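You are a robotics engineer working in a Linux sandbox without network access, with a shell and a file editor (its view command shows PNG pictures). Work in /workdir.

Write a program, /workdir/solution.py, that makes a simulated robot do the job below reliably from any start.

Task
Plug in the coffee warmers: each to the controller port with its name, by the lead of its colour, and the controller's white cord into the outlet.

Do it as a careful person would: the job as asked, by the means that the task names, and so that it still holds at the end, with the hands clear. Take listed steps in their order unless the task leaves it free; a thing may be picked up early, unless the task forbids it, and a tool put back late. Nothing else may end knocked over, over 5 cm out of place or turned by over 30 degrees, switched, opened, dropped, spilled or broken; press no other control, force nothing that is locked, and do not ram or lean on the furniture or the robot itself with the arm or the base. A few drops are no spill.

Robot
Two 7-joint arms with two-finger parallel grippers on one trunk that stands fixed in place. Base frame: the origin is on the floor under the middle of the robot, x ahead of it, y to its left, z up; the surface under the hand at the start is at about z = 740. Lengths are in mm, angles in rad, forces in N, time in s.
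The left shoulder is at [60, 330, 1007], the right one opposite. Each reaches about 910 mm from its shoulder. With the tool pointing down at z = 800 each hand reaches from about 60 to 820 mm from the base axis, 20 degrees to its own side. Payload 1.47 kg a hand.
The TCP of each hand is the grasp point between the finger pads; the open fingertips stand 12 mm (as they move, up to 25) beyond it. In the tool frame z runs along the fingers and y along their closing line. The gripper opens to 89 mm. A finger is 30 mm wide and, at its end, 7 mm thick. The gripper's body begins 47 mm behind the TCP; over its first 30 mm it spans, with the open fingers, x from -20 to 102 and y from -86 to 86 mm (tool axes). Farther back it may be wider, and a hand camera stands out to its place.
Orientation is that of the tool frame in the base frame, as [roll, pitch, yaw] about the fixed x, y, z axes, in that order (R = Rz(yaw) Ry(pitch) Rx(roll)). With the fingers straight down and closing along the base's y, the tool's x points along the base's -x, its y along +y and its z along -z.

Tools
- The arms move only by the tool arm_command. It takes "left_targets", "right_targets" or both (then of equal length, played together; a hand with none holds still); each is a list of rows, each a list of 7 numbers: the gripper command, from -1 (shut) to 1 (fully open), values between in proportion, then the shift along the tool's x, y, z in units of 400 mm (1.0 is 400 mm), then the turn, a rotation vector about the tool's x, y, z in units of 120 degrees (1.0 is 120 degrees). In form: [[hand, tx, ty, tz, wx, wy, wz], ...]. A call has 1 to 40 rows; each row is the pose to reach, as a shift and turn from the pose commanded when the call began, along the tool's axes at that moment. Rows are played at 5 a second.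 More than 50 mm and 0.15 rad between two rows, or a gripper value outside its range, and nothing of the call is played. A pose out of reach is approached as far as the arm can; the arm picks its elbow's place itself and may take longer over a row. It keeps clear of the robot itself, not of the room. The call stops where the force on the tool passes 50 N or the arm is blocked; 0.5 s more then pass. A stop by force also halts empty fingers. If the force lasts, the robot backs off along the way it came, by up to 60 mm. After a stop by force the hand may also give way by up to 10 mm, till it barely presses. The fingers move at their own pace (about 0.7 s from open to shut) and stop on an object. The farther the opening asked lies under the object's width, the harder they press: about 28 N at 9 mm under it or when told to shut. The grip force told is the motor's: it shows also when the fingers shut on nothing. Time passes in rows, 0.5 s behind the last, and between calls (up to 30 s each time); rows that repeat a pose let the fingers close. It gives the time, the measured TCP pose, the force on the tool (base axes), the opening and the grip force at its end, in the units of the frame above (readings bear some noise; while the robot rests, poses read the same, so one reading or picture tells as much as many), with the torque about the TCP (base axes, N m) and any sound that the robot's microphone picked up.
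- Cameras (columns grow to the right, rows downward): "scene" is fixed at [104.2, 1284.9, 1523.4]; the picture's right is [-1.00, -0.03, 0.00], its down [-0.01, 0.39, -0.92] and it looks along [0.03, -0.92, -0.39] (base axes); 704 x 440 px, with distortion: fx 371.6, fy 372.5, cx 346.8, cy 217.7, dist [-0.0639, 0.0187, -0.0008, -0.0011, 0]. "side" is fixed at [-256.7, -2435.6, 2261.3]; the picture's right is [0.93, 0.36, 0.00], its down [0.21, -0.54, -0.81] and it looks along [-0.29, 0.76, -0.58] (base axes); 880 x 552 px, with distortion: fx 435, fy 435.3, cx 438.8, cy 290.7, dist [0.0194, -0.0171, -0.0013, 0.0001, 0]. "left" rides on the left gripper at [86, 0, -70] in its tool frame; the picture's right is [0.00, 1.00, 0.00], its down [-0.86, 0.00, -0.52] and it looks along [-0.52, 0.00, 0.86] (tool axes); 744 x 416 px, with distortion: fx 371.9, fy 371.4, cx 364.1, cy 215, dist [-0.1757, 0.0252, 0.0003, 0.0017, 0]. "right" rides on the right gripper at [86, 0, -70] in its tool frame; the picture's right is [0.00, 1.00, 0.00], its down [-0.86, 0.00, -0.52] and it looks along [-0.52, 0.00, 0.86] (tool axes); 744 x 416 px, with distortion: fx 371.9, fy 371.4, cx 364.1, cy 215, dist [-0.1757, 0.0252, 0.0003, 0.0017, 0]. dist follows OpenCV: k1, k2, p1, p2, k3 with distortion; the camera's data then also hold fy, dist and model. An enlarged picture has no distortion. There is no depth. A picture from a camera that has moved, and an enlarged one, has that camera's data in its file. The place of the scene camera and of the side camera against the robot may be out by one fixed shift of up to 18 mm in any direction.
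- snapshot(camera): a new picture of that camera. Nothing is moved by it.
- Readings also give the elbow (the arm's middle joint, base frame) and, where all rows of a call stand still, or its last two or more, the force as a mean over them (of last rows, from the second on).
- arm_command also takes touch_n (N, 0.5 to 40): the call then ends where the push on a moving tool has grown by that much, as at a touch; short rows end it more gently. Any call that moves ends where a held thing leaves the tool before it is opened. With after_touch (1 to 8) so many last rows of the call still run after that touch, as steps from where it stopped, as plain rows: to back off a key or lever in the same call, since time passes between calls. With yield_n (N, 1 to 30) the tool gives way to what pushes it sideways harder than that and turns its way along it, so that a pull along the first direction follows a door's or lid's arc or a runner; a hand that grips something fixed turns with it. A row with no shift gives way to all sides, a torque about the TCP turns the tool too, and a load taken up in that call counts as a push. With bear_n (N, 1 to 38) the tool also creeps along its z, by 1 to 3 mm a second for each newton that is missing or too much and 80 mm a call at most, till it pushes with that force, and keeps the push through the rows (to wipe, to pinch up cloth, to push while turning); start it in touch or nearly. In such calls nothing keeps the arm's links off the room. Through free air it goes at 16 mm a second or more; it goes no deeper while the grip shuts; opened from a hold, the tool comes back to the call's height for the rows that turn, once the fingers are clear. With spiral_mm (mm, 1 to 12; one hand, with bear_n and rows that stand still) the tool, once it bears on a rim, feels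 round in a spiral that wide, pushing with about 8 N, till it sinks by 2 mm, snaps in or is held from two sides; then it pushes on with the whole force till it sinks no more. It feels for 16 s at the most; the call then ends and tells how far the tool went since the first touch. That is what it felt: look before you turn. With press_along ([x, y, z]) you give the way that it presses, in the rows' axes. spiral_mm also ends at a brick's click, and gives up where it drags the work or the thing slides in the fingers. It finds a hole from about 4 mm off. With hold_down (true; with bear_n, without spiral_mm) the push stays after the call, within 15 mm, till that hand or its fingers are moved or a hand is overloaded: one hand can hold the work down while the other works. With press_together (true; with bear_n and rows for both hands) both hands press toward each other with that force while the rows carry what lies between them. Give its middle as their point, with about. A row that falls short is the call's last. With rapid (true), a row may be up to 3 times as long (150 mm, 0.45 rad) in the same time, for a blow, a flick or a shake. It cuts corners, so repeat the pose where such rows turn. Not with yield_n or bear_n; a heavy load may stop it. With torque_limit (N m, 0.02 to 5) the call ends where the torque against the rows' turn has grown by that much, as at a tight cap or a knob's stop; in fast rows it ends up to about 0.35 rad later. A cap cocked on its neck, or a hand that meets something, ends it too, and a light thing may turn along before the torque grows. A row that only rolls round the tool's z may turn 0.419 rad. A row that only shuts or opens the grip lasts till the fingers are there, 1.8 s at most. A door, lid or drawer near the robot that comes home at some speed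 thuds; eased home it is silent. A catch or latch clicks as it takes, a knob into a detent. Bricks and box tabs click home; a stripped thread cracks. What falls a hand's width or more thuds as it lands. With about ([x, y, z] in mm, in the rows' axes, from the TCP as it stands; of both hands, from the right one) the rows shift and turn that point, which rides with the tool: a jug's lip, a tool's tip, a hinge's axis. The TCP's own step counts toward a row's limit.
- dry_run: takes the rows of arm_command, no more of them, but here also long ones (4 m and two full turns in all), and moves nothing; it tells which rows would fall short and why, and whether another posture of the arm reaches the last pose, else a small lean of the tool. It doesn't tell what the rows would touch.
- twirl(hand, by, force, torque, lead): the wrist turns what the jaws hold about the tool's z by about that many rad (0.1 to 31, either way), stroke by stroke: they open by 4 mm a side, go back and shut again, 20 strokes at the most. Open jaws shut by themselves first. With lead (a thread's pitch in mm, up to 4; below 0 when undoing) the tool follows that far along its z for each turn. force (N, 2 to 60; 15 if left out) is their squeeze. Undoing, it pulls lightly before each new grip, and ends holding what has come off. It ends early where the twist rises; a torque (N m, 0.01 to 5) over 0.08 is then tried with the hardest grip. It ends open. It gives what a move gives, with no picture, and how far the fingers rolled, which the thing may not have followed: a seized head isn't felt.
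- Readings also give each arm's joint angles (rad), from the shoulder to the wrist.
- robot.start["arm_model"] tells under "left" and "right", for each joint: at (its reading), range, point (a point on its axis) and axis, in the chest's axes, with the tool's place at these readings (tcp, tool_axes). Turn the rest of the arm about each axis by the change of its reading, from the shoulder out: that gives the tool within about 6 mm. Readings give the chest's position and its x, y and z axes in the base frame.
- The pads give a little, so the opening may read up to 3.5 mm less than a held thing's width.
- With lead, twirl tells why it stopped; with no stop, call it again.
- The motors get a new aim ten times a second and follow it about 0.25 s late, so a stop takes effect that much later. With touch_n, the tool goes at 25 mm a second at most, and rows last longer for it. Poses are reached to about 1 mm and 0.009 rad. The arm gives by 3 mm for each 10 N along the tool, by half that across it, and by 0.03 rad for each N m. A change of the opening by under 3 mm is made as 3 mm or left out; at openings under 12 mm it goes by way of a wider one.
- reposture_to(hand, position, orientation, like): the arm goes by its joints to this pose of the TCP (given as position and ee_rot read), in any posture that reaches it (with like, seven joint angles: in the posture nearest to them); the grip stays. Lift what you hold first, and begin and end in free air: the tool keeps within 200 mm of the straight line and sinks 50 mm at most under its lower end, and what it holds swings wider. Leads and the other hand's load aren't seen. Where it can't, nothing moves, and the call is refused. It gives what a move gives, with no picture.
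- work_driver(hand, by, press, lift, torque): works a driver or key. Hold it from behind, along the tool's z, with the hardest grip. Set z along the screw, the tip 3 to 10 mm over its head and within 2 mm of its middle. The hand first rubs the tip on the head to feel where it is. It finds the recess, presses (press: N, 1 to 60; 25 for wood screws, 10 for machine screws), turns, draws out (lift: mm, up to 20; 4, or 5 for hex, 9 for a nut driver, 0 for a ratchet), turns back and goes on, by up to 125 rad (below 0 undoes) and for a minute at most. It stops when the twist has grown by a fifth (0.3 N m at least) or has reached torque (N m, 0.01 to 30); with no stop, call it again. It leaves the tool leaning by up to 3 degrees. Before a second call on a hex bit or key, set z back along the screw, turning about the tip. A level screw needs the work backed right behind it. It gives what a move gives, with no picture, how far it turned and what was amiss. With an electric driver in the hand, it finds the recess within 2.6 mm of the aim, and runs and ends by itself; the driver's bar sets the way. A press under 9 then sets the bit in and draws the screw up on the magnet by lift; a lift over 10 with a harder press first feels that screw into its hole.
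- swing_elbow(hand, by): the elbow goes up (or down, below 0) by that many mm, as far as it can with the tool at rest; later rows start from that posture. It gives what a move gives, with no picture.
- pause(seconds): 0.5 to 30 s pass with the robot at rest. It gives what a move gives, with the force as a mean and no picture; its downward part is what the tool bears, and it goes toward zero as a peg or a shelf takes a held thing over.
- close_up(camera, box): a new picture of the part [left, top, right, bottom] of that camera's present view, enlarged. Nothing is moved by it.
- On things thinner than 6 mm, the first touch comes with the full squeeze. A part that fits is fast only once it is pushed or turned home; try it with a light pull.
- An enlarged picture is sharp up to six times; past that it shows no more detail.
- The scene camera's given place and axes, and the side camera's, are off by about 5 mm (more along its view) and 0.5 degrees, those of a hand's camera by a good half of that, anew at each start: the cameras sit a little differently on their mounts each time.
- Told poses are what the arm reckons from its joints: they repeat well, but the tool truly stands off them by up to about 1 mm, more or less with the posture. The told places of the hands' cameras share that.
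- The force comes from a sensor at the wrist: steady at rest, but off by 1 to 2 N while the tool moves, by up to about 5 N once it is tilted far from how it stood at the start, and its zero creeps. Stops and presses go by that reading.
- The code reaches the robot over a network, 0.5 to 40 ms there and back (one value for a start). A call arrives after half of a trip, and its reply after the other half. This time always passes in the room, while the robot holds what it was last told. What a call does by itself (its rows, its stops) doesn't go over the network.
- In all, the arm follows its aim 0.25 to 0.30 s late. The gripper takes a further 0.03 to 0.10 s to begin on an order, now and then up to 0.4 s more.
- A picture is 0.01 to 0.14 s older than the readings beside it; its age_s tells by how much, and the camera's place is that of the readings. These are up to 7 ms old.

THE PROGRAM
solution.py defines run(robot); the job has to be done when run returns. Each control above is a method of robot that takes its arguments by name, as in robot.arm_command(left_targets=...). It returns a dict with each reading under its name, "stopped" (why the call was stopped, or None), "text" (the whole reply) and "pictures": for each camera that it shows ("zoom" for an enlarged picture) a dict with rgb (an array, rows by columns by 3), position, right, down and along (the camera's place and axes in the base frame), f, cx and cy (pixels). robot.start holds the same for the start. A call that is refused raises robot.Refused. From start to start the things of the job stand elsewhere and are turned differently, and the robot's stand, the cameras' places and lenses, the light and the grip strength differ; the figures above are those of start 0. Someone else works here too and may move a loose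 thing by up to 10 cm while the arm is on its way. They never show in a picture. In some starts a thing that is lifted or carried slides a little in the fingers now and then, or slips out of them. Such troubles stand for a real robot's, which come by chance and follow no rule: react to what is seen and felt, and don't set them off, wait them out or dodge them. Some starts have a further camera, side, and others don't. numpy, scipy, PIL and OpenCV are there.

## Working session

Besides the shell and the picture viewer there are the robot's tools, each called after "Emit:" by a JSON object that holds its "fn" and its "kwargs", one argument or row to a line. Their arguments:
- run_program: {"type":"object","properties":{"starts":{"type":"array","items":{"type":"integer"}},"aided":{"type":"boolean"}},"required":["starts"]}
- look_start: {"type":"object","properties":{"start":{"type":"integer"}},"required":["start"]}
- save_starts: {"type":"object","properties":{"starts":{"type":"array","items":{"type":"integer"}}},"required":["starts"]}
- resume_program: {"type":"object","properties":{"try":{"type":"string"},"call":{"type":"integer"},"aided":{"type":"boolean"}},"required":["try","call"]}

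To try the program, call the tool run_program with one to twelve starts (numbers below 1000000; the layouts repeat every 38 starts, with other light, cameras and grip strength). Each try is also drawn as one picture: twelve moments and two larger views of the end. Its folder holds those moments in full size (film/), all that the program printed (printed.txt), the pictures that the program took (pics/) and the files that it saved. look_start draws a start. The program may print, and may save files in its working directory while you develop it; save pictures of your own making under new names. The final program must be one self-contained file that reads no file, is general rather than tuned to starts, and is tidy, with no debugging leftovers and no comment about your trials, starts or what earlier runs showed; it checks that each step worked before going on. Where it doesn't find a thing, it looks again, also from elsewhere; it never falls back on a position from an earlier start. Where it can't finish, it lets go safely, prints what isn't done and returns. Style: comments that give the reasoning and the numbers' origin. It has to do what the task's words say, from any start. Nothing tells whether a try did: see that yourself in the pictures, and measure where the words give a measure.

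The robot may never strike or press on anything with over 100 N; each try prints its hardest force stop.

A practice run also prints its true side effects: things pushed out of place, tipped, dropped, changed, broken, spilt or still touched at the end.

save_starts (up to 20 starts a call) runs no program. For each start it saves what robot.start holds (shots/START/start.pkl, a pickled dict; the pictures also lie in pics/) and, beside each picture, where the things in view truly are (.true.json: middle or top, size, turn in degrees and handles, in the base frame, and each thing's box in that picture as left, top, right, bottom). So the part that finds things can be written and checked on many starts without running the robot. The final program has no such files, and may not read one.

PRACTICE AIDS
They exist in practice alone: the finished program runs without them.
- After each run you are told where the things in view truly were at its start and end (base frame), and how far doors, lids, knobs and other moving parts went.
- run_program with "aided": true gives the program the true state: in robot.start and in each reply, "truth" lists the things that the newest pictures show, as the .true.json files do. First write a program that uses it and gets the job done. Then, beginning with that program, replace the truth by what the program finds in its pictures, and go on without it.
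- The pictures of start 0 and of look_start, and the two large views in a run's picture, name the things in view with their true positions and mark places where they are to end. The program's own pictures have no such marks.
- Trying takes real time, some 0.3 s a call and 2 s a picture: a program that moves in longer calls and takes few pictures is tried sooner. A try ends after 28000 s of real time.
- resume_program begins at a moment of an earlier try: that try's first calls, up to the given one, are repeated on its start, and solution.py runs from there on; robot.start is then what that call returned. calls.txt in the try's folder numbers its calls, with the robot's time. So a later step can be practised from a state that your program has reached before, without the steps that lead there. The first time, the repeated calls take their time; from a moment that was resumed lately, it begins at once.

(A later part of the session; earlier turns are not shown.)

View /workdir/view/b.png

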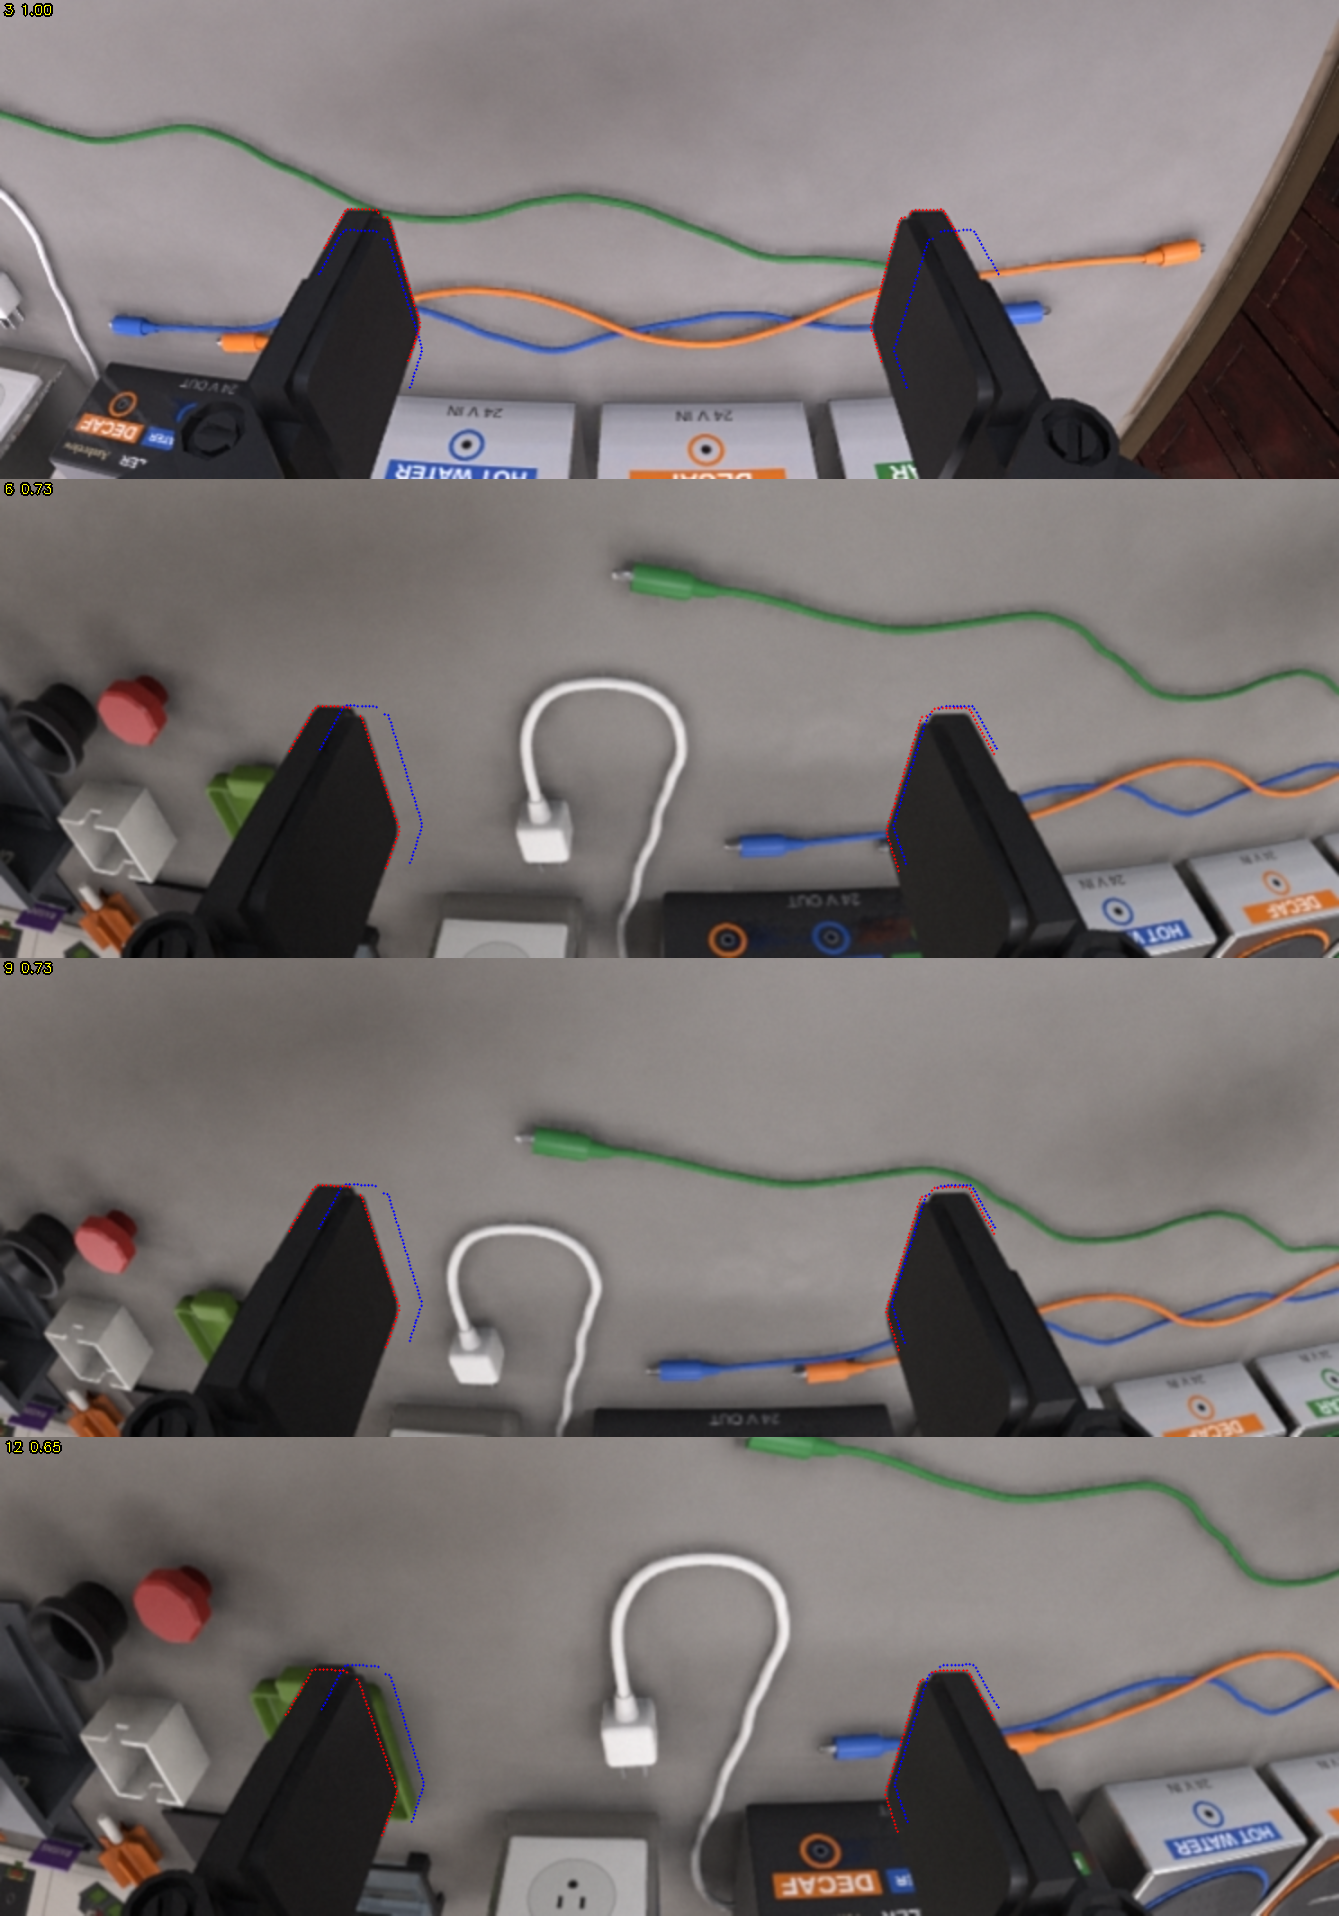

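```bash
cd /workdir; sed -n 1,420p dev/core.py
```

```text
"""Plug in three coffee warmers and their controller.

Each warmer is joined to the controller by the lead of its colour; the mains
plug goes in last.  The right hand serves the controller and the outlet, the
left hand the warmers.  Everything is found with the hand cameras, by fitting
the outlines of simple solids to the pictures.

Lengths are in mm, forces in N and angles in degrees.  Sizes of the things were
measured in enlarged pictures; sizes of the hand come from its description and
from touching a wall with it.
"""
from dataclasses import dataclass
from functools import partial

import cv2
import numpy as np
from scipy.optimize import least_squares
from scipy.spatial.transform import Rotation

X, Y, Z = np.eye(3)
COLOURS = ("orange", "green", "blue")
NAMES = {"orange": "DECAF", "green": "REGULAR", "blue": "HOT WATER"}

TABLE = 740.0         # as told; refined from the height of the ports
PORT_HEIGHT = 40.0    # ports above the table
OUTLET_HEIGHT = 69.0  # the outlet's axis above the table
ROW_HEIGHT = 125.0    # the outlet box, tallest of the row of devices
TIPS = 25.3           # nearly shut fingertips beyond the TCP
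FINGER = 8.4          # thickness of a fingertip with its pad
OPEN = 89.0
CORD = 5.0            # thickness of the cords
GRIP_BACK = 22.0      # TCP behind a plug's front: the hand, 20 mm ahead of the TCP, then clears a device


class Setback(Exception):
    """A step did not work; the hand lets go and the work is planned anew."""


# ---------------------------------------------------------------- geometry

def axes(yaw, pitch=0.0, roll=0.0):
    """A frame whose x heads toward `yaw` and rises by `pitch`."""
    return Rotation.from_euler("ZYX", [yaw, -pitch, roll], degrees=True).as_matrix()


def tool_axes(angles):
    """The tool frame: at zero the fingers point down and the camera looks ahead."""
    return axes(*angles) @ np.diag([-1.0, 1.0, -1.0])


def heading(vector):
    return np.degrees(np.arctan2(vector[1], vector[0]))


def wrap(angle, around=0.0):
    return (angle - around + 180) % 360 - 180 + around


def grid(*ranges):
    return np.stack(np.meshgrid(*ranges, indexing="ij"), -1).reshape(-1, len(ranges))


def turned(*profile):
    """Points of a solid turned about x, from its (x, radius) pairs."""
    a = np.linspace(0, 2 * np.pi, 48, endpoint=False)
    return np.concatenate([np.c_[np.full(48, x), r * np.cos(a), r * np.sin(a)] for x, r in profile])


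def box(low, high, rounding):
    """Points of a box with rounded edges."""
    u, v = grid(*[np.linspace(0, np.pi / 2, 5)] * 2).T
    corner = rounding * np.c_[np.cos(u) * np.cos(v), np.sin(u) * np.cos(v), np.sin(v)]
    low, high = np.array(low, float), np.array(high, float)
    signs = grid(*[[-1, 1]] * 3)[:, None]
    return ((low + high) / 2 + signs * ((high - low) / 2 - rounding + corner)).reshape(-1, 3)


@dataclass
class Kind:
    """A kind of plug; its origin is the middle of its body's front, x along the pins."""
    parts: list     # body and strain relief
    cord: object    # a stub of the cord, which hides the relief's end
    seated: list    # what a hand camera sees of it from behind, the farthest part first
    held: object    # the same between fingers that stand so far apart
    width: float    # as the fingers read it
    length: float   # of the body
    neck: float     # the relief's width
    pins: float
    tail: float     # so much of its cord may be handled; the rest lies too near the other end
    opening: float  # of the fingers as they come down round it
    lean: float     # the hand's greatest lean at which the pads still reach round it


def barrel_kind():
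    shoulder, end = (-28.8, 6.0), (-40.8, 3.0)
    body, relief = turned((0, 7), (-27.5, 7), shoulder), turned((-28.8, 4.5), end)
    behind = [turned(shoulder), relief, turned(end)]
    return Kind([body, relief], turned((-40.8, 2.5), (-51, 3.5)), [body] + behind,
                lambda gap: [turned((0, gap / 2), shoulder)] + behind,  # the pads hide the body's flanks
                width=13.0, length=28.8, neck=9.0, pins=9.5, tail=400.0, opening=19.0, lean=15.0)


def mains_kind():
    end = (-46, 4.7)
    body, relief = box([-30.2, -13.8, -14], [0, 13.8, 14], 3.8), turned((-30.2, 6.2), end) + 1.5 * Z
    seated = [body, relief, turned(end) + 1.5 * Z]
    blades = [box([0, y - 0.75, 1], [17, y + 0.75, 7.2], 0.5) for y in (-6.35, 6.35)]
    return Kind([body, relief], turned((-46, 3.5), (-56, 4.5)) + 1.5 * Z, seated, lambda gap: blades + seated,
                width=28.0, length=30.2, neck=12.4, pins=20.0, tail=200.0, opening=38.0, lean=0.0)


BARREL, MAINS = barrel_kind(), mains_kind()


@dataclass
class Plug:
    colour: str
    front: np.ndarray
    yaw: float
    pitch: float = 0.0

    @property
    def kind(self):
        return MAINS if self.colour == "white" else BARREL

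    def point(self, along):
        return self.front + along * axes(self.yaw, self.pitch)[:, 0]

    @property
    def grip(self):
        return self.point(-GRIP_BACK)


@dataclass(eq=False)
class Socket:
    colour: str
    device: str
    place: np.ndarray
    hand: "Hand"
    standoff: float = None  # how far its plug stands out, once it has one
    snapped: bool = False   # whether that was heard to snap in
    tries: int = 0
    seen: object = np.inf   # where its plug lay at the last try
    stuck: int = 0          # tries in a row that have left it lying there

    @property
    def filled(self):
        return self.standoff is not None

    @property
    def home(self):
        """A plug latches 1.5 mm short of home.  The camera mostly tells the depth to 0.8 mm,
        but at times is 3 mm out, so one that was heard to snap in gets the benefit of the doubt."""
        return self.filled and self.standoff < (3.5 if self.snapped else 0.8)

    @property
    def kind(self):
        return MAINS if self.colour == "white" else BARREL

    def __str__(self):
        return "the outlet" if self.colour == "white" else f"the {self.device}'s {NAMES[self.colour]} port"


@dataclass
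class Row:
    """The devices stand in a row; their fronts are taken as one wall."""
    origin: np.ndarray  # a point at its foot, on the table
    yaw: float          # the way into the sockets

    @property
    def inward(self):
        return axes(self.yaw)[:, 0]

    def gap(self, points):
        return (self.origin - points) @ self.inward


# ---------------------------------------------------------------- pictures

class View:
    """A picture with its camera."""

    def __init__(self, picture, shift, gains):
        # The gains take out the colour cast; the common ceiling keeps them from tinting what is overexposed.
        self.rgb = np.minimum(picture["rgb"] * np.float32(gains), np.float32(255 * min(gains)))
        self.eye = np.array(picture["position"], float) + shift
        u, _, v = np.linalg.svd([picture["right"], picture["down"], picture["along"]])
        self.axes = u @ v
        self.focal = np.array([picture["f"], picture.get("fy", picture["f"])])
        self.centre = np.array([picture["cx"], picture["cy"]])
        self.dist = np.array(picture.get("dist", np.zeros(5)), float)

    def project(self, points):
        p = (points - self.eye) @ self.axes.T
        x, y = (p[..., i] / np.maximum(p[..., 2], 1.0) for i in (0, 1))
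        k1, k2, p1, p2, k3 = self.dist
        r2 = np.minimum(x * x + y * y, 3.0)  # the lens model holds only so far out
        radial = 1 + r2 * (k1 + r2 * (k2 + r2 * k3))
        bent = np.stack([x * radial + 2 * p1 * x * y + p2 * (r2 + 2 * x * x),
                         y * radial + 2 * p2 * x * y + p1 * (r2 + 2 * y * y)], -1)
        return bent * self.focal + self.centre

    def scale(self, point):
        """Pixels to the mm at this point."""
        return self.focal[0] / max((point - self.eye) @ self.axes[2], 20.0)

    def tint(self, colour):
        """How strongly each pixel shows the colour; greys give zero, except for white."""
        weights = {"orange": (1, 0, -1), "green": (-0.5, 1, -0.5),
                   "blue": (-0.5, -0.5, 1), "white": (1 / 3, 1 / 3, 1 / 3)}[colour]
        return np.maximum(self.rgb @ np.float32(weights), 0)


def sample(image, pixels):
    """The image at these pixels; NaN outside."""
    pixels = pixels.astype(np.float32)
    return cv2.remap(image, pixels[..., 0], pixels[..., 1], cv2.INTER_LINEAR,
                     borderMode=cv2.BORDER_CONSTANT, borderValue=(np.nan,) * 3)


def colour_masks(rgb):
    """The pixels of each lead colour, in a picture with a pixel to the mm.

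    A patch ends where it has faded to half its strength nearby, so that blur
    does not widen it; gaps left by highlights are closed.  The green's hues leave
    out olive things.  Too bright a picture turns orange to yellow and blue to cyan.
    """
    hue, saturation, value = cv2.split(cv2.cvtColor(rgb, cv2.COLOR_RGB2HSV))
    chroma = saturation * value
    masks = {}
    for colour, (low, high) in zip(COLOURS, ((10, 66), (103, 170), (176, 250))):
        strength = chroma * ((hue > low) & (hue < high) & (saturation > 0.25))
        mask = (strength > 25) & (strength > 0.45 * cv2.dilate(strength, np.ones((9, 9), np.uint8)))
        masks[colour] = cv2.morphologyEx(np.uint8(mask), cv2.MORPH_CLOSE, np.ones((3, 3), np.uint8)) > 0
    return masks


def outline(view, parts, covers):
    """Points on the outline of convex parts, 0.6 mm apart, where no other solid overlaps it.

    Each is given as two of the parts' points, its share between them and the outward normal.
    """
    hulls = []
    for solid in parts + covers:
        pixels = view.project(solid)
        order = cv2.convexHull(pixels.astype(np.float32), returnPoints=False)[:, 0]
        side = np.roll(pixels[order], -1, 0) - pixels[order]
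        length = np.maximum(np.linalg.norm(side, axis=1), 1e-9)
        hulls.append((order, pixels[order], side, length, side[:, ::-1] * [1, -1] / length[:, None]))
    step = 0.6 * view.scale(parts[0].mean(0))
    found, first = [], 0
    for k, (order, corner, side, length, normal) in enumerate(hulls[:len(parts)]):
        ends = np.cumsum(length)
        along = np.arange(step / 2, ends[-1], step)
        i = np.searchsorted(ends, along)
        share = 1 - (ends[i] - along) / length[i]
        pixels = corner[i] + side[i] * share[:, None]
        free = np.ones(len(pixels), bool)
        for _, corners, _, _, normals in hulls[:k] + hulls[k + 1:]:
            free &= (pixels @ normals.T - (corners * normals).sum(1)).max(1) > step
        i = i[free]
        found.append((first + order[i], first + np.roll(order, -1)[i], share[free], normal[i]))
        first += len(parts[k])
    return [np.concatenate(column) for column in zip(*found)]


def find_edges(signal, pixels, normals, reach):
    """Offset and contrast of the signal's steepest fall along each normal, within `reach` pixels."""
    blur = max(0.8, reach / 8)
    offsets = np.arange(-np.ceil(reach + 1), np.ceil(reach + 1) + 0.1, 0.5)
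    profile = sample(cv2.GaussianBlur(signal, (0, 0), blur),
                     pixels[:, None] + offsets[:, None] * normals[:, None])
    fall = np.nan_to_num(profile[:, :-2] - profile[:, 2:])
    best = np.clip(fall.argmax(1), 1, fall.shape[1] - 2)
    before, peak, after = (fall[np.arange(len(best)), best + d] for d in (-1, 0, 1))
    between = (after - before) / np.maximum(2 * (2 * peak - before - after), 1e-6)
    return offsets[best + 1] + 0.5 * np.clip(between, -1, 1), np.maximum(peak, 0) * blur * 2.5


def fit_outline(view, signal, model, guess, spread, reaches=(4, 2, 1, 0.6)):
    """Move a model till its outline lies on the edges of a signal that is high inside it.

    `model` gives (parts, covers) for the parameters, which are expected within
    `spread` of `guess`.  Edges are sought within each of the `reaches` (mm) in
    turn.  Returns the parameters and the share of the outline that was met.
    """
    guess, spread = np.array(guess, float), np.array(spread, float)
    x = guess
    for reach in reaches:
        parts, covers = model(x)
        a, b, share, normals = outline(view, parts, covers)
        if len(a) < 10:
            return x, 0.0
        scale = view.scale(parts[0].mean(0))

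        def pixels(x):
            corners = view.project(np.concatenate(model(x)[0]))
            return corners[a] + (corners[b] - corners[a]) * share[:, None]

        start = pixels(x)
        edge, contrast = find_edges(signal, start, normals, reach * scale)
        weight = np.minimum(contrast / max(np.median(contrast), 10.0), 1.0)

        def miss(x):
            return (((pixels(x) - start) * normals).sum(1) - edge) / scale

        def residuals(x):
            # Cauchy loss against stray edges; 0.3 as neighbouring points err alike.
            e = miss(x) / max(reach / 5, 0.1)
            return np.r_[0.3 * weight * np.sign(e) * np.sqrt(np.log1p(e * e)), (x - guess) / spread]

        x = least_squares(residuals, x, x_scale=spread, max_nfev=15).x
    return x, np.mean((np.abs(miss(x)) < max(0.4, 0.7 / scale)) & (contrast > 8))


def placed(solids, origin, frame):
    return [solid @ frame.T + origin for solid in solids]


def fit_lying(view, plug):
    """Refine the pose of a plug on the table; returns it and the share of its outline that was met."""
    def pose(x):
        return Plug(plug.colour, plug.front + x[:3], plug.yaw + x[3], plug.pitch + x[4])

    def model(x):
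        p = pose(x)
        *parts, cord = placed(p.kind.parts + [p.kind.cord], p.front, axes(p.yaw, p.pitch))
        return parts, [cord]

    x, met = fit_outline(view, view.tint(plug.colour), model, np.zeros(5), [5, 5, 1.5, 10, 3])
    return pose(x), met


def fit_from_behind(view, layers, cord, front, frame, spread):
    """How far a plug stands from a guessed pose, and how strong the edges along its outline then are.

    The offset is (x, y, z of its front, pitch) in `frame`, expected within
    `spread`.  Between the fingers the plug is in deep shadow, so edges are
    taken in the logarithm of the colours, whichever way they run.  Many fit
    nearly as well as the right ones, so a crowd of poses is bred toward the best.
    """
    solids = placed(layers + [cord], front, frame)
    points, normals = [], []
    for k, layer in enumerate(layers):
        a, b, share, normal = outline(view, solids[k:k + 1], solids[k + 1:])
        points.append(layer[a] + (layer[b] - layer[a]) * share[:, None])
        normals.append(normal)
    points, normals = np.concatenate(points), np.concatenate(normals)
    # Edge strength across eight directions, stacked into one picture.
    shades = np.log(cv2.GaussianBlur(view.rgb, (0, 0), 1.2) + 8)
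    across, down = (cv2.Sobel(shades, -1, *order) * 0.15 for order in ((1, 0), (0, 1)))
    strength = np.concatenate([np.linalg.norm(across * np.cos(a) + down * np.sin(a), axis=2) ** 0.5
                               for a in np.arange(8) * np.pi / 8]).astype(np.float32)
    direction = np.rint(np.arctan2(normals[:, 1], normals[:, 0]) * 8 / np.pi) % 8

    def score(poses):
        turn = np.radians(poses[:, 3, None, None])
        moved = poses[:, None, :3] + points * np.where(Y, 1, np.cos(turn)) - np.cross(Y, points) * np.sin(turn)
        pixels = view.project(moved @ frame.T + front)
        pixels[..., 1] = pixels[..., 1].clip(0, len(shades) - 1) + direction * len(shades)
        return np.nan_to_num(sample(strength, pixels)).mean(1)

    random = np.random.default_rng(0)
    crowd = np.r_[np.zeros((1, 4)), random.normal(size=(6000, 4)) * spread]
    for generation in range(8):
        best = crowd[np.argsort(0.004 * ((crowd / spread) ** 2).sum(1) - score(crowd))[:60]]
        a, b, c = best[random.integers(60, size=(3, 1500))]
        jitter = random.normal(size=a.shape) * [0.4, 0.2, 0.4, 1] * 0.7 ** generation
        crowd = np.r_[best, a + (b - c) * random.random((1500, 1)) / 2 + jitter]
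    return best[0], score(best[:1])[0]


def find_rings(view):
    """Likely places of the coloured rings round the ports, as (score, colour, place).

    Every place at the ports' height is tried: a circle 21 mm across has to be
    coloured nearly all round, and those just inside and outside it far less so.
    A ring scores about 0.6, anything else about 0.
    """
    places = np.append(view.eye[:2], TABLE + PORT_HEIGHT) + grid(np.arange(100, 400, 2), np.arange(-200, 200, 2), [0])
    pixels = view.project(places[:, None] + turned((0, 10.6), (0, 6), (0, 15))[::3])
    found = []
    for colour in COLOURS:
        on, off = np.split(np.nan_to_num(sample(view.tint(colour), pixels)), [16], axis=1)
        scores = (np.percentile(on, 15, axis=1) - np.percentile(off, 80, axis=1)) / (on.mean(1) + 20)
        found += [(scores[i], colour, places[i]) for i in np.flatnonzero(scores > 0.3)]
    return found


def fit_ring(view, colour, guess):
    """A ring's exact middle, or None.  Its size gives the distance.

    Blur swells the ring outward and inward alike, which cancels when the fits
    to its two edges are weighted by their radii.
    """
    tint = view.tint(colour)
    big, small = 12.15, 9.1
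    outer, met = fit_outline(view, tint, lambda x: ([turned((0, big)) + x], []), guess, [10] * 3,
                             (8, 4, 2, 1, 0.6))
    inner, met_in = fit_outline(view, -tint, lambda x: ([turned((0, small)) + x], []), outer, [10] * 3, (1, 0.6))
    return (big * outer + small * inner) / (big + small) if min(met, met_in) > 0.7 else None


# Two slots 12.7 mm apart and the earth hole 12 mm under them, about the axis of a seated plug.
OUTLET_HOLES = [box([-0.01, y - 1.2, 1.4], [0.01, y + 1.2, 8.6], 0.01) for y in (-6.35, 6.35)]
OUTLET_HOLES.append(turned((0, 2.7)) - 7 * Z)


def find_outlet(view, row):
    """The outlet's rough place, or None: its holes are sought in the row's front, drawn flat."""
    step, half = 0.5, 30  # mm a pixel; half the pattern's width in pixels
    pattern = np.full((2 * half + 1,) * 2, 255, np.uint8)
    for hole in OUTLET_HOLES:
        cv2.fillConvexPoly(pattern, cv2.convexHull(np.int32(np.round(hole[:, :0:-1] / step + half))), 0)
    along, up = np.arange(-300, 300, step), np.arange(-30, 30, step)
    middle = view.eye + row.gap(view.eye) * row.inward
    middle[2] = row.origin[2] + OUTLET_HEIGHT
    points = middle + along[:, None, None] * axes(row.yaw)[:, 1] + up[:, None] * Z
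    flat = np.nan_to_num(sample(view.tint("white"), view.project(points)))
    match = cv2.matchTemplate(flat, cv2.GaussianBlur(np.float32(pattern), (0, 0), 1.2), cv2.TM_CCOEFF_NORMED)
```

```bash
cd /workdir; cat dev/hooks.py dev/pl.py dev/an.py dev/t12.py dev/resume.py dev/build.sh dev/ed.py; ls runs | tail -30
```

```text
# ======================= DEV HOOKS =======================
import pickle as _pk, time as _tm, traceback as _tb
_run = run
_LOG = []
_STATE = {}
_STATES = {}
_BASE = [0]
class _Proxy:
    def __init__(s, robot):
        s._r = robot; s.start = robot.start; s.Refused = robot.Refused
        _LOG.append(('start', {}, _pack(robot.start)))
    def __getattr__(s, name):
        f = getattr(s._r, name)
        def call(**kw):
            try: r = f(**kw)
            except s.Refused as e:
                print('    [refused]', name, str(e)[:200]); raise
            _LOG.append((name, kw, _pack(r)))
            if r.get('truth'): _STATE['truth'] = r['truth']
            if r.get('stopped') and 'touch_n' not in kw: print('    [stopped]', _n(), r['stopped'])
            for l in r['text'].splitlines():
                if l.startswith('heard') and 'snap' not in l: print('    [', _n(), l, ']')
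            return r
        return call
def _pack(r):
    d = dict(r); d['pictures'] = {}
    for k, p in r.get('pictures', {}).items():
        q = dict(p); q['rgb'] = cv2.imencode('.png', p['rgb'])[1]; d['pictures'][k] = q
    return d
def _n(): return _BASE[0] + len(_LOG) - 1
def _truth(kind, front, frame):
    ts = [t for t in _STATE.get('truth', []) if 'plug' in t['name']]
    c = front + frame[:, 0] * (-15.7 if kind is BARREL else -13)
    if not ts: return ''
    t = min(ts, key=lambda t: np.linalg.norm(c - t['centre']))
    return f"err {np.round((c - t['centre']) @ frame, 1)} tilt {t['tilt']}"
_fp = fit_lying; _FITS = []
def fit_lying(view, plug):
    _FITS.append(_fp(view, plug)); return _FITS[-1]
_cf = Job.confirm
def _confirm(s, *a):
    _FITS.clear(); r = _cf(s, *a); p, met = max(_FITS, key=lambda f: f[1])
    print(f'    [lying {_n()}] {np.round(p.front,1)} yaw {p.yaw:.1f} pitch {p.pitch:.1f} met {met:.2f}', [round(float(f[1]), 2) for f in _FITS], _truth(p.kind, p.front, axes(p.yaw, p.pitch)))
    return r
Job.confirm = _confirm
_fb = fit_from_behind
def fit_from_behind(view, layers, cord, front, frame, spread):
    o, st = _fb(view, layers, cord, front, frame, spread); kind = BARREL if cord is BARREL.cord else MAINS
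    print(f'    [behind {_n()}] {np.round(o,1)} strength {st:.2f}', _truth(kind, front + frame @ o[:3], frame @ axes(0, o[3])))
    return o, st
for _name in ('uncover', 'comb', 'draw_out', 'hook', 'turn_round', 'take_seated', 'lay_down', 'inspect', 'unplug'):
    if hasattr(Job, _name):
        def _w(s, *a, _f=getattr(Job, _name), _m=_name, **k):
            n = _n(); extra = ''
            if _m == 'comb': extra = f'{np.round((a[2] - a[1].grip) @ axes(a[1].yaw))[:2]} open {a[0].opening}'
            r = True
            try: r = _f(s, *a, **k); return r
            finally:
                if r is not False: print(f'    [{_m} {n}]', *[x.colour for x in a if isinstance(x, Plug)], extra)
        setattr(Job, _name, _w)
_sv = Job.survey
def _survey(s):
    _sv(s)
    print('[cal]', np.round(s.left.camera_shift, 1), np.round(s.right.camera_shift, 1), 'row', np.round(s.row.origin, 1), round(s.row.yaw, 2), 'call', len(_LOG)-1)
    print('[sockets]', ' '.join(f'{k.colour[0]}{k.device[0]}{np.round(k.place,1)}' for k in s.sockets))
Job.survey = _survey
_td = Job.touch_down
def _touch(s, hand, p, a):
    h = _td(s, hand, p, a); print(f'    [touch {_n()}] {h:.1f} angles {np.round(a,1)}'); return h
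Job.touch_down = _touch
_ih = Job.in_hand
def _inh(s, *a):
    f, p = _ih(s, *a); print(f'    held at {np.round(f, 1)} pitch {p:.1f}'); return f, p
Job.in_hand = _inh
_so = Job.standoff
def _sto(s, k):
    o = _so(s, k); print(f'    standoff {k} {o if o is None else round(o, 1)}'); return o
Job.standoff = _sto
_ph = Job.push_home
def _push(s, k, mouth, angles):
    n = len(_LOG); h = k.hand; rest = h.force; d = _ph(s, k, mouth, angles); out = []
    for l in _LOG[n:]:
        r = l[2]; p = np.array(r[h.name + '_position']) - mouth; f = np.array(r[h.name + '_ft_force']) - rest
        out.append(f"{p[0]:.1f}/{-f[0]:.0f}" + ('*' if 'snap' in r['text'] else ''))
        if 'snap' in r['text']: out[-1] += f"({p[1]:.1f},{p[2]:.1f})"
    print('    push', ' '.join(out)); return d
Job.push_home = _push
_rk = Job.rank
def _rank(s, k, plugs, plan):
    r = _rk(s, k, plugs, plan); p = plugs[k]
    print(f'      rank {k.colour} gap {s.row.gap(p.point(-22)):.0f} y {p.point(-22)[1]:.0f} yaw {p.yaw:.0f}', [int(x) for x in r[:6]]); return r
Job.rank = _rank
_wo = Job.work_on
def _snap(s):
    return dict(row=(s.row.origin.tolist(), s.row.yaw),
        sockets=[(k.colour, k.device, k.place.tolist(), k.hand.name, k.standoff) for k in s.sockets],
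        hands={h.name: dict(camera_shift=h.camera_shift.tolist(), gains=np.array(h.gains, float).tolist(), opening=float(h.opening), angles=h.angles.tolist()) for h in (s.left, s.right)})
def _work(s, k):
    _STATES[_BASE[0] + len(_LOG)-1] = _snap(s)
    print(f'[call {_BASE[0] + len(_LOG)-1}]'); return _wo(s, k)
Job.work_on = _work
def run(robot):
    np.set_printoptions(suppress=True); t = _tm.process_time()
    try: _run(_Proxy(robot))
    except Exception: print(_tb.format_exc())
    finally:
        _pk.dump(_LOG, open('log.pkl', 'wb')); _pk.dump(_STATES, open('states.pkl', 'wb')); print('[cpu]', round(_tm.process_time() - t), 'pics', sum(len(l[2]['pictures']) for l in _LOG))
_run2 = run
def run(robot):
    import builtins, io
    buf = io.StringIO(); real = builtins.print
    def _p(*a, **k): real(*a, **k, file=buf)
    globals()['print'] = _p
    try: _run2(robot)
    finally:
        open('trace.txt', 'w').write(buf.getvalue())
        lines = [l for l in buf.getvalue().splitlines() if any(w in l for w in ('setback', 'not done', 'Error', 'stopped', 'heard: p', 'heard: t', 'refused', '[cpu', '[hook', '[comb', '[uncover', '[draw', '[turn', '[inject', '[unplug', '[take_s', 'seven'))]
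        real('\n'.join(l[:130] for l in lines[-22:]))
from an import *
def state(run,i):
    import glob
    S=pickle.load(open(glob.glob(f'/workdir/runs/{run}*/states.pkl')[0],'rb')); k=max([k for k in S if k<=i] or [min(S)]); return S[k]
def view_of(L,st,i,f=None):
    n=camname(L,i); P,R=pose(L,i,n); p=pic(L,i)
    if f: p['rgb']=f(p['rgb'])
    return View(p,R@np.array(st['hands'][n]['camera_shift']),st['hands'][n]['gains']),P
def row_of(st): return Row(np.array(st['row'][0]),st['row'][1])
def plan_img(plan,cols=COLOURS+('white',)):
    im=np.full(plan.masks['white'].shape+(3,),90,np.uint8)
    for c,col in (('clutter',(0,0,0)),('white',(255,255,255)),('orange',(0,140,255)),('green',(0,200,0)),('blue',(255,80,0))): im[plan.masks[c]]=col
    for c in cols:
        for k,p in enumerate(plan.plugs(c)):
            a,b=[tuple(np.int32((q-plan.low)[1::-1])) for q in (p.point(-30),p.point(25))]
            cv2.arrowedLine(im,a,b,(0,0,255) if k<2 else (255,0,255),1,tipLength=0.2)
    return im
import sys, pickle, cv2, numpy as np
sys.path.insert(0,'/workdir/dev')
from core import *
import core
from montage import montage
np.set_printoptions(suppress=True, precision=2, linewidth=200)
def load(run):
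    import glob
    f=glob.glob(f'/workdir/runs/{run}*/log.pkl')[0] if not run.endswith('.pkl') else run
    return pickle.load(open(f,'rb'))
def pic(log,i):
    k,p=next(iter(log[i][2]['pictures'].items()))
    q=dict(p); q['rgb']=cv2.imdecode(p['rgb'],1); return q
def pose(log,i,name):
    while f'{name}_position' not in log[i][2]: i-=1
    r=log[i][2]
    return np.array(r[f'{name}_position'],float), Rotation.from_euler('xyz',r[f'{name}_ee_rot']).as_matrix()
def camname(log,i): return log[i][1]['camera']
def bgr(view): return cv2.cvtColor(np.clip(view.rgb,0,255).astype(np.uint8),cv2.COLOR_RGB2BGR)
def draw(im,view,solids,col=(0,0,255)):
    for s in solids:
        h=cv2.convexHull(view.project(s).astype(np.float32))
        cv2.polylines(im,[np.int32(h*16)],True,col,1,cv2.LINE_AA,4)
def drawplug(im,view,p,col=(0,0,255)):
    draw(im,view,placed(p.kind.parts,p.front,axes(p.yaw,p.pitch)),col)
def truths(log,i,colour):
    return [t for t in log[i][2].get('truth',[]) if 'plug' in t['name'] and colour in t['name']]
def show(log,ids,out,cols=3,scale=1.0):
    montage([cv2.cvtColor(pic(log,i)['rgb'],cv2.COLOR_RGB2BGR) for i in ids],cols,'/workdir/view/'+out,scale,[str(i) for i in ids])
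from pl import *
import core
run=sys.argv[1]; L=load(run); ims=[];lab=[]
for i in map(int,sys.argv[2:]):
    n=camname(L,i); P,R=pose(L,i,n); view=View(pic(L,i),np.zeros(3),np.ones(3)); bright=view.rgb.max(2)
    fingers=finger_model()
    model=lambda x:[placed(s,P-R@x,R) for s in fingers]
    x,met=fit_outline(view,-bright,model,np.zeros(3),[5]*3,(8,5,2,1,1))
    print(i,n,np.round(x,1),round(met,2))
    im=cv2.resize(cv2.cvtColor(pic(L,i)['rgb'],cv2.COLOR_RGB2BGR),None,fx=2,fy=2)
    for xx,col in ((np.zeros(3),(255,0,0)),(x,(0,0,255))):
        parts,covers=model(xx); a,b,sh,nr=outline(view,parts,covers); c=view.project(np.concatenate(parts)); px=c[a]+(c[b]-c[a])*sh[:,None]
        for p in px: cv2.circle(im,tuple(np.int32(p*2+0.5)),1,col,-1)
    ims.append(im[300:]); lab.append(f'{i} {met:.2f}')
montage(ims,1,'/workdir/view/b.png',0.9,lab)
"""usage: resume.py RUN CALL [extra.py] -> builds solution.py that goes on from that call"""
import sys, pickle, glob, os, numpy as np
run, call = sys.argv[1], int(sys.argv[2])
d = glob.glob(f'/workdir/runs/{run}*')[0]
st = pickle.load(open(d + '/states.pkl', 'rb'))
state = st[max([c for c in st if c <= call] or [min(st)])]
L = pickle.load(open(d + '/log.pkl', 'rb'))
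s0 = L[0][2]
if 'arm_model' not in s0 or 'left' not in s0['pictures']:
    s0 = pickle.load(open(sorted(glob.glob('/workdir/runs/*_' + d.split('_')[-1] + '/log.pkl'))[0], 'rb'))[0][2]
keep = dict(arm_model=s0['arm_model'], pics={k: dict(f=float(p['f']), cx=float(p['cx']), cy=float(p['cy'])) for k, p in s0['pictures'].items()},
            post={n: list(map(float, s0[f'{n}_joint angles'])) for n in ('left', 'right')})
def plain(o):
    if isinstance(o, dict): return {k: plain(v) for k, v in o.items()}
    if isinstance(o, (list, tuple, np.ndarray)): return [plain(v) for v in o]
    if isinstance(o, np.generic): return o.item()
    return o
txt = f'''
_RS = {plain(state)!r}
_RK = {plain(keep)!r}
_BASE[0] = {call}
_ji = Job.__init__
def _init(s, robot):
    robot.start = dict(robot.start, arm_model=_RK['arm_model'], pictures={{k: dict(v, rgb=np.zeros((416, 744, 3), np.uint8)) for k, v in _RK['pics'].items()}})
    _ji(s, robot)
    for h in (s.left, s.right):
        for k, v in _RS['hands'][h.name].items(): setattr(h, k, np.array(v) if isinstance(v, list) else v)
        h.read(robot.start)
    s.row = Row(np.array(_RS['row'][0]), _RS['row'][1])
    s.sockets = [Socket(c, d, np.array(p), getattr(s, h), f, f is not None) for c, d, p, h, f in _RS['sockets']]
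Job.__init__ = _init
Job.survey = lambda s: None
'''
for extra in sys.argv[3:]: txt += open(extra).read()
open('/tmp/_resume.py', 'w').write(txt)
os.system('sh /workdir/dev/build.sh /tmp/_resume.py')
print(os.path.basename(d), call)
cd /workdir; cat dev/core.py dev/hooks.py $1 > solution.py; python3 -c "import solution"
P='/workdir/dev/core.py'
s=open(P).read()
def rep(a,b,n=1):
    global s
    assert s.count(a)==n,(a,s.count(a))
    s=s.replace(a,b)
def between(a,b,new):
    global s
    assert s.count(a)==1,(a,s.count(a))
    i=s.index(a); j=s.index(b,i); s=s[:i]+new+s[j:]
def save(): open(P,'w').write(s)
029_start90
029_start91
029_start92
029_start93
029_start94
030_start88
031_start88
032_start88
033_start114
033_start115
033_start116
033_start118
033_start119
033_start120
033_start121
033_start124
033_start126
033_start130
033_start131
033_start132
034_start126
035_start126
036_start122
036_start127
036_start156
036_start158
036_start159
036_start164
036_start169
036_start170
```

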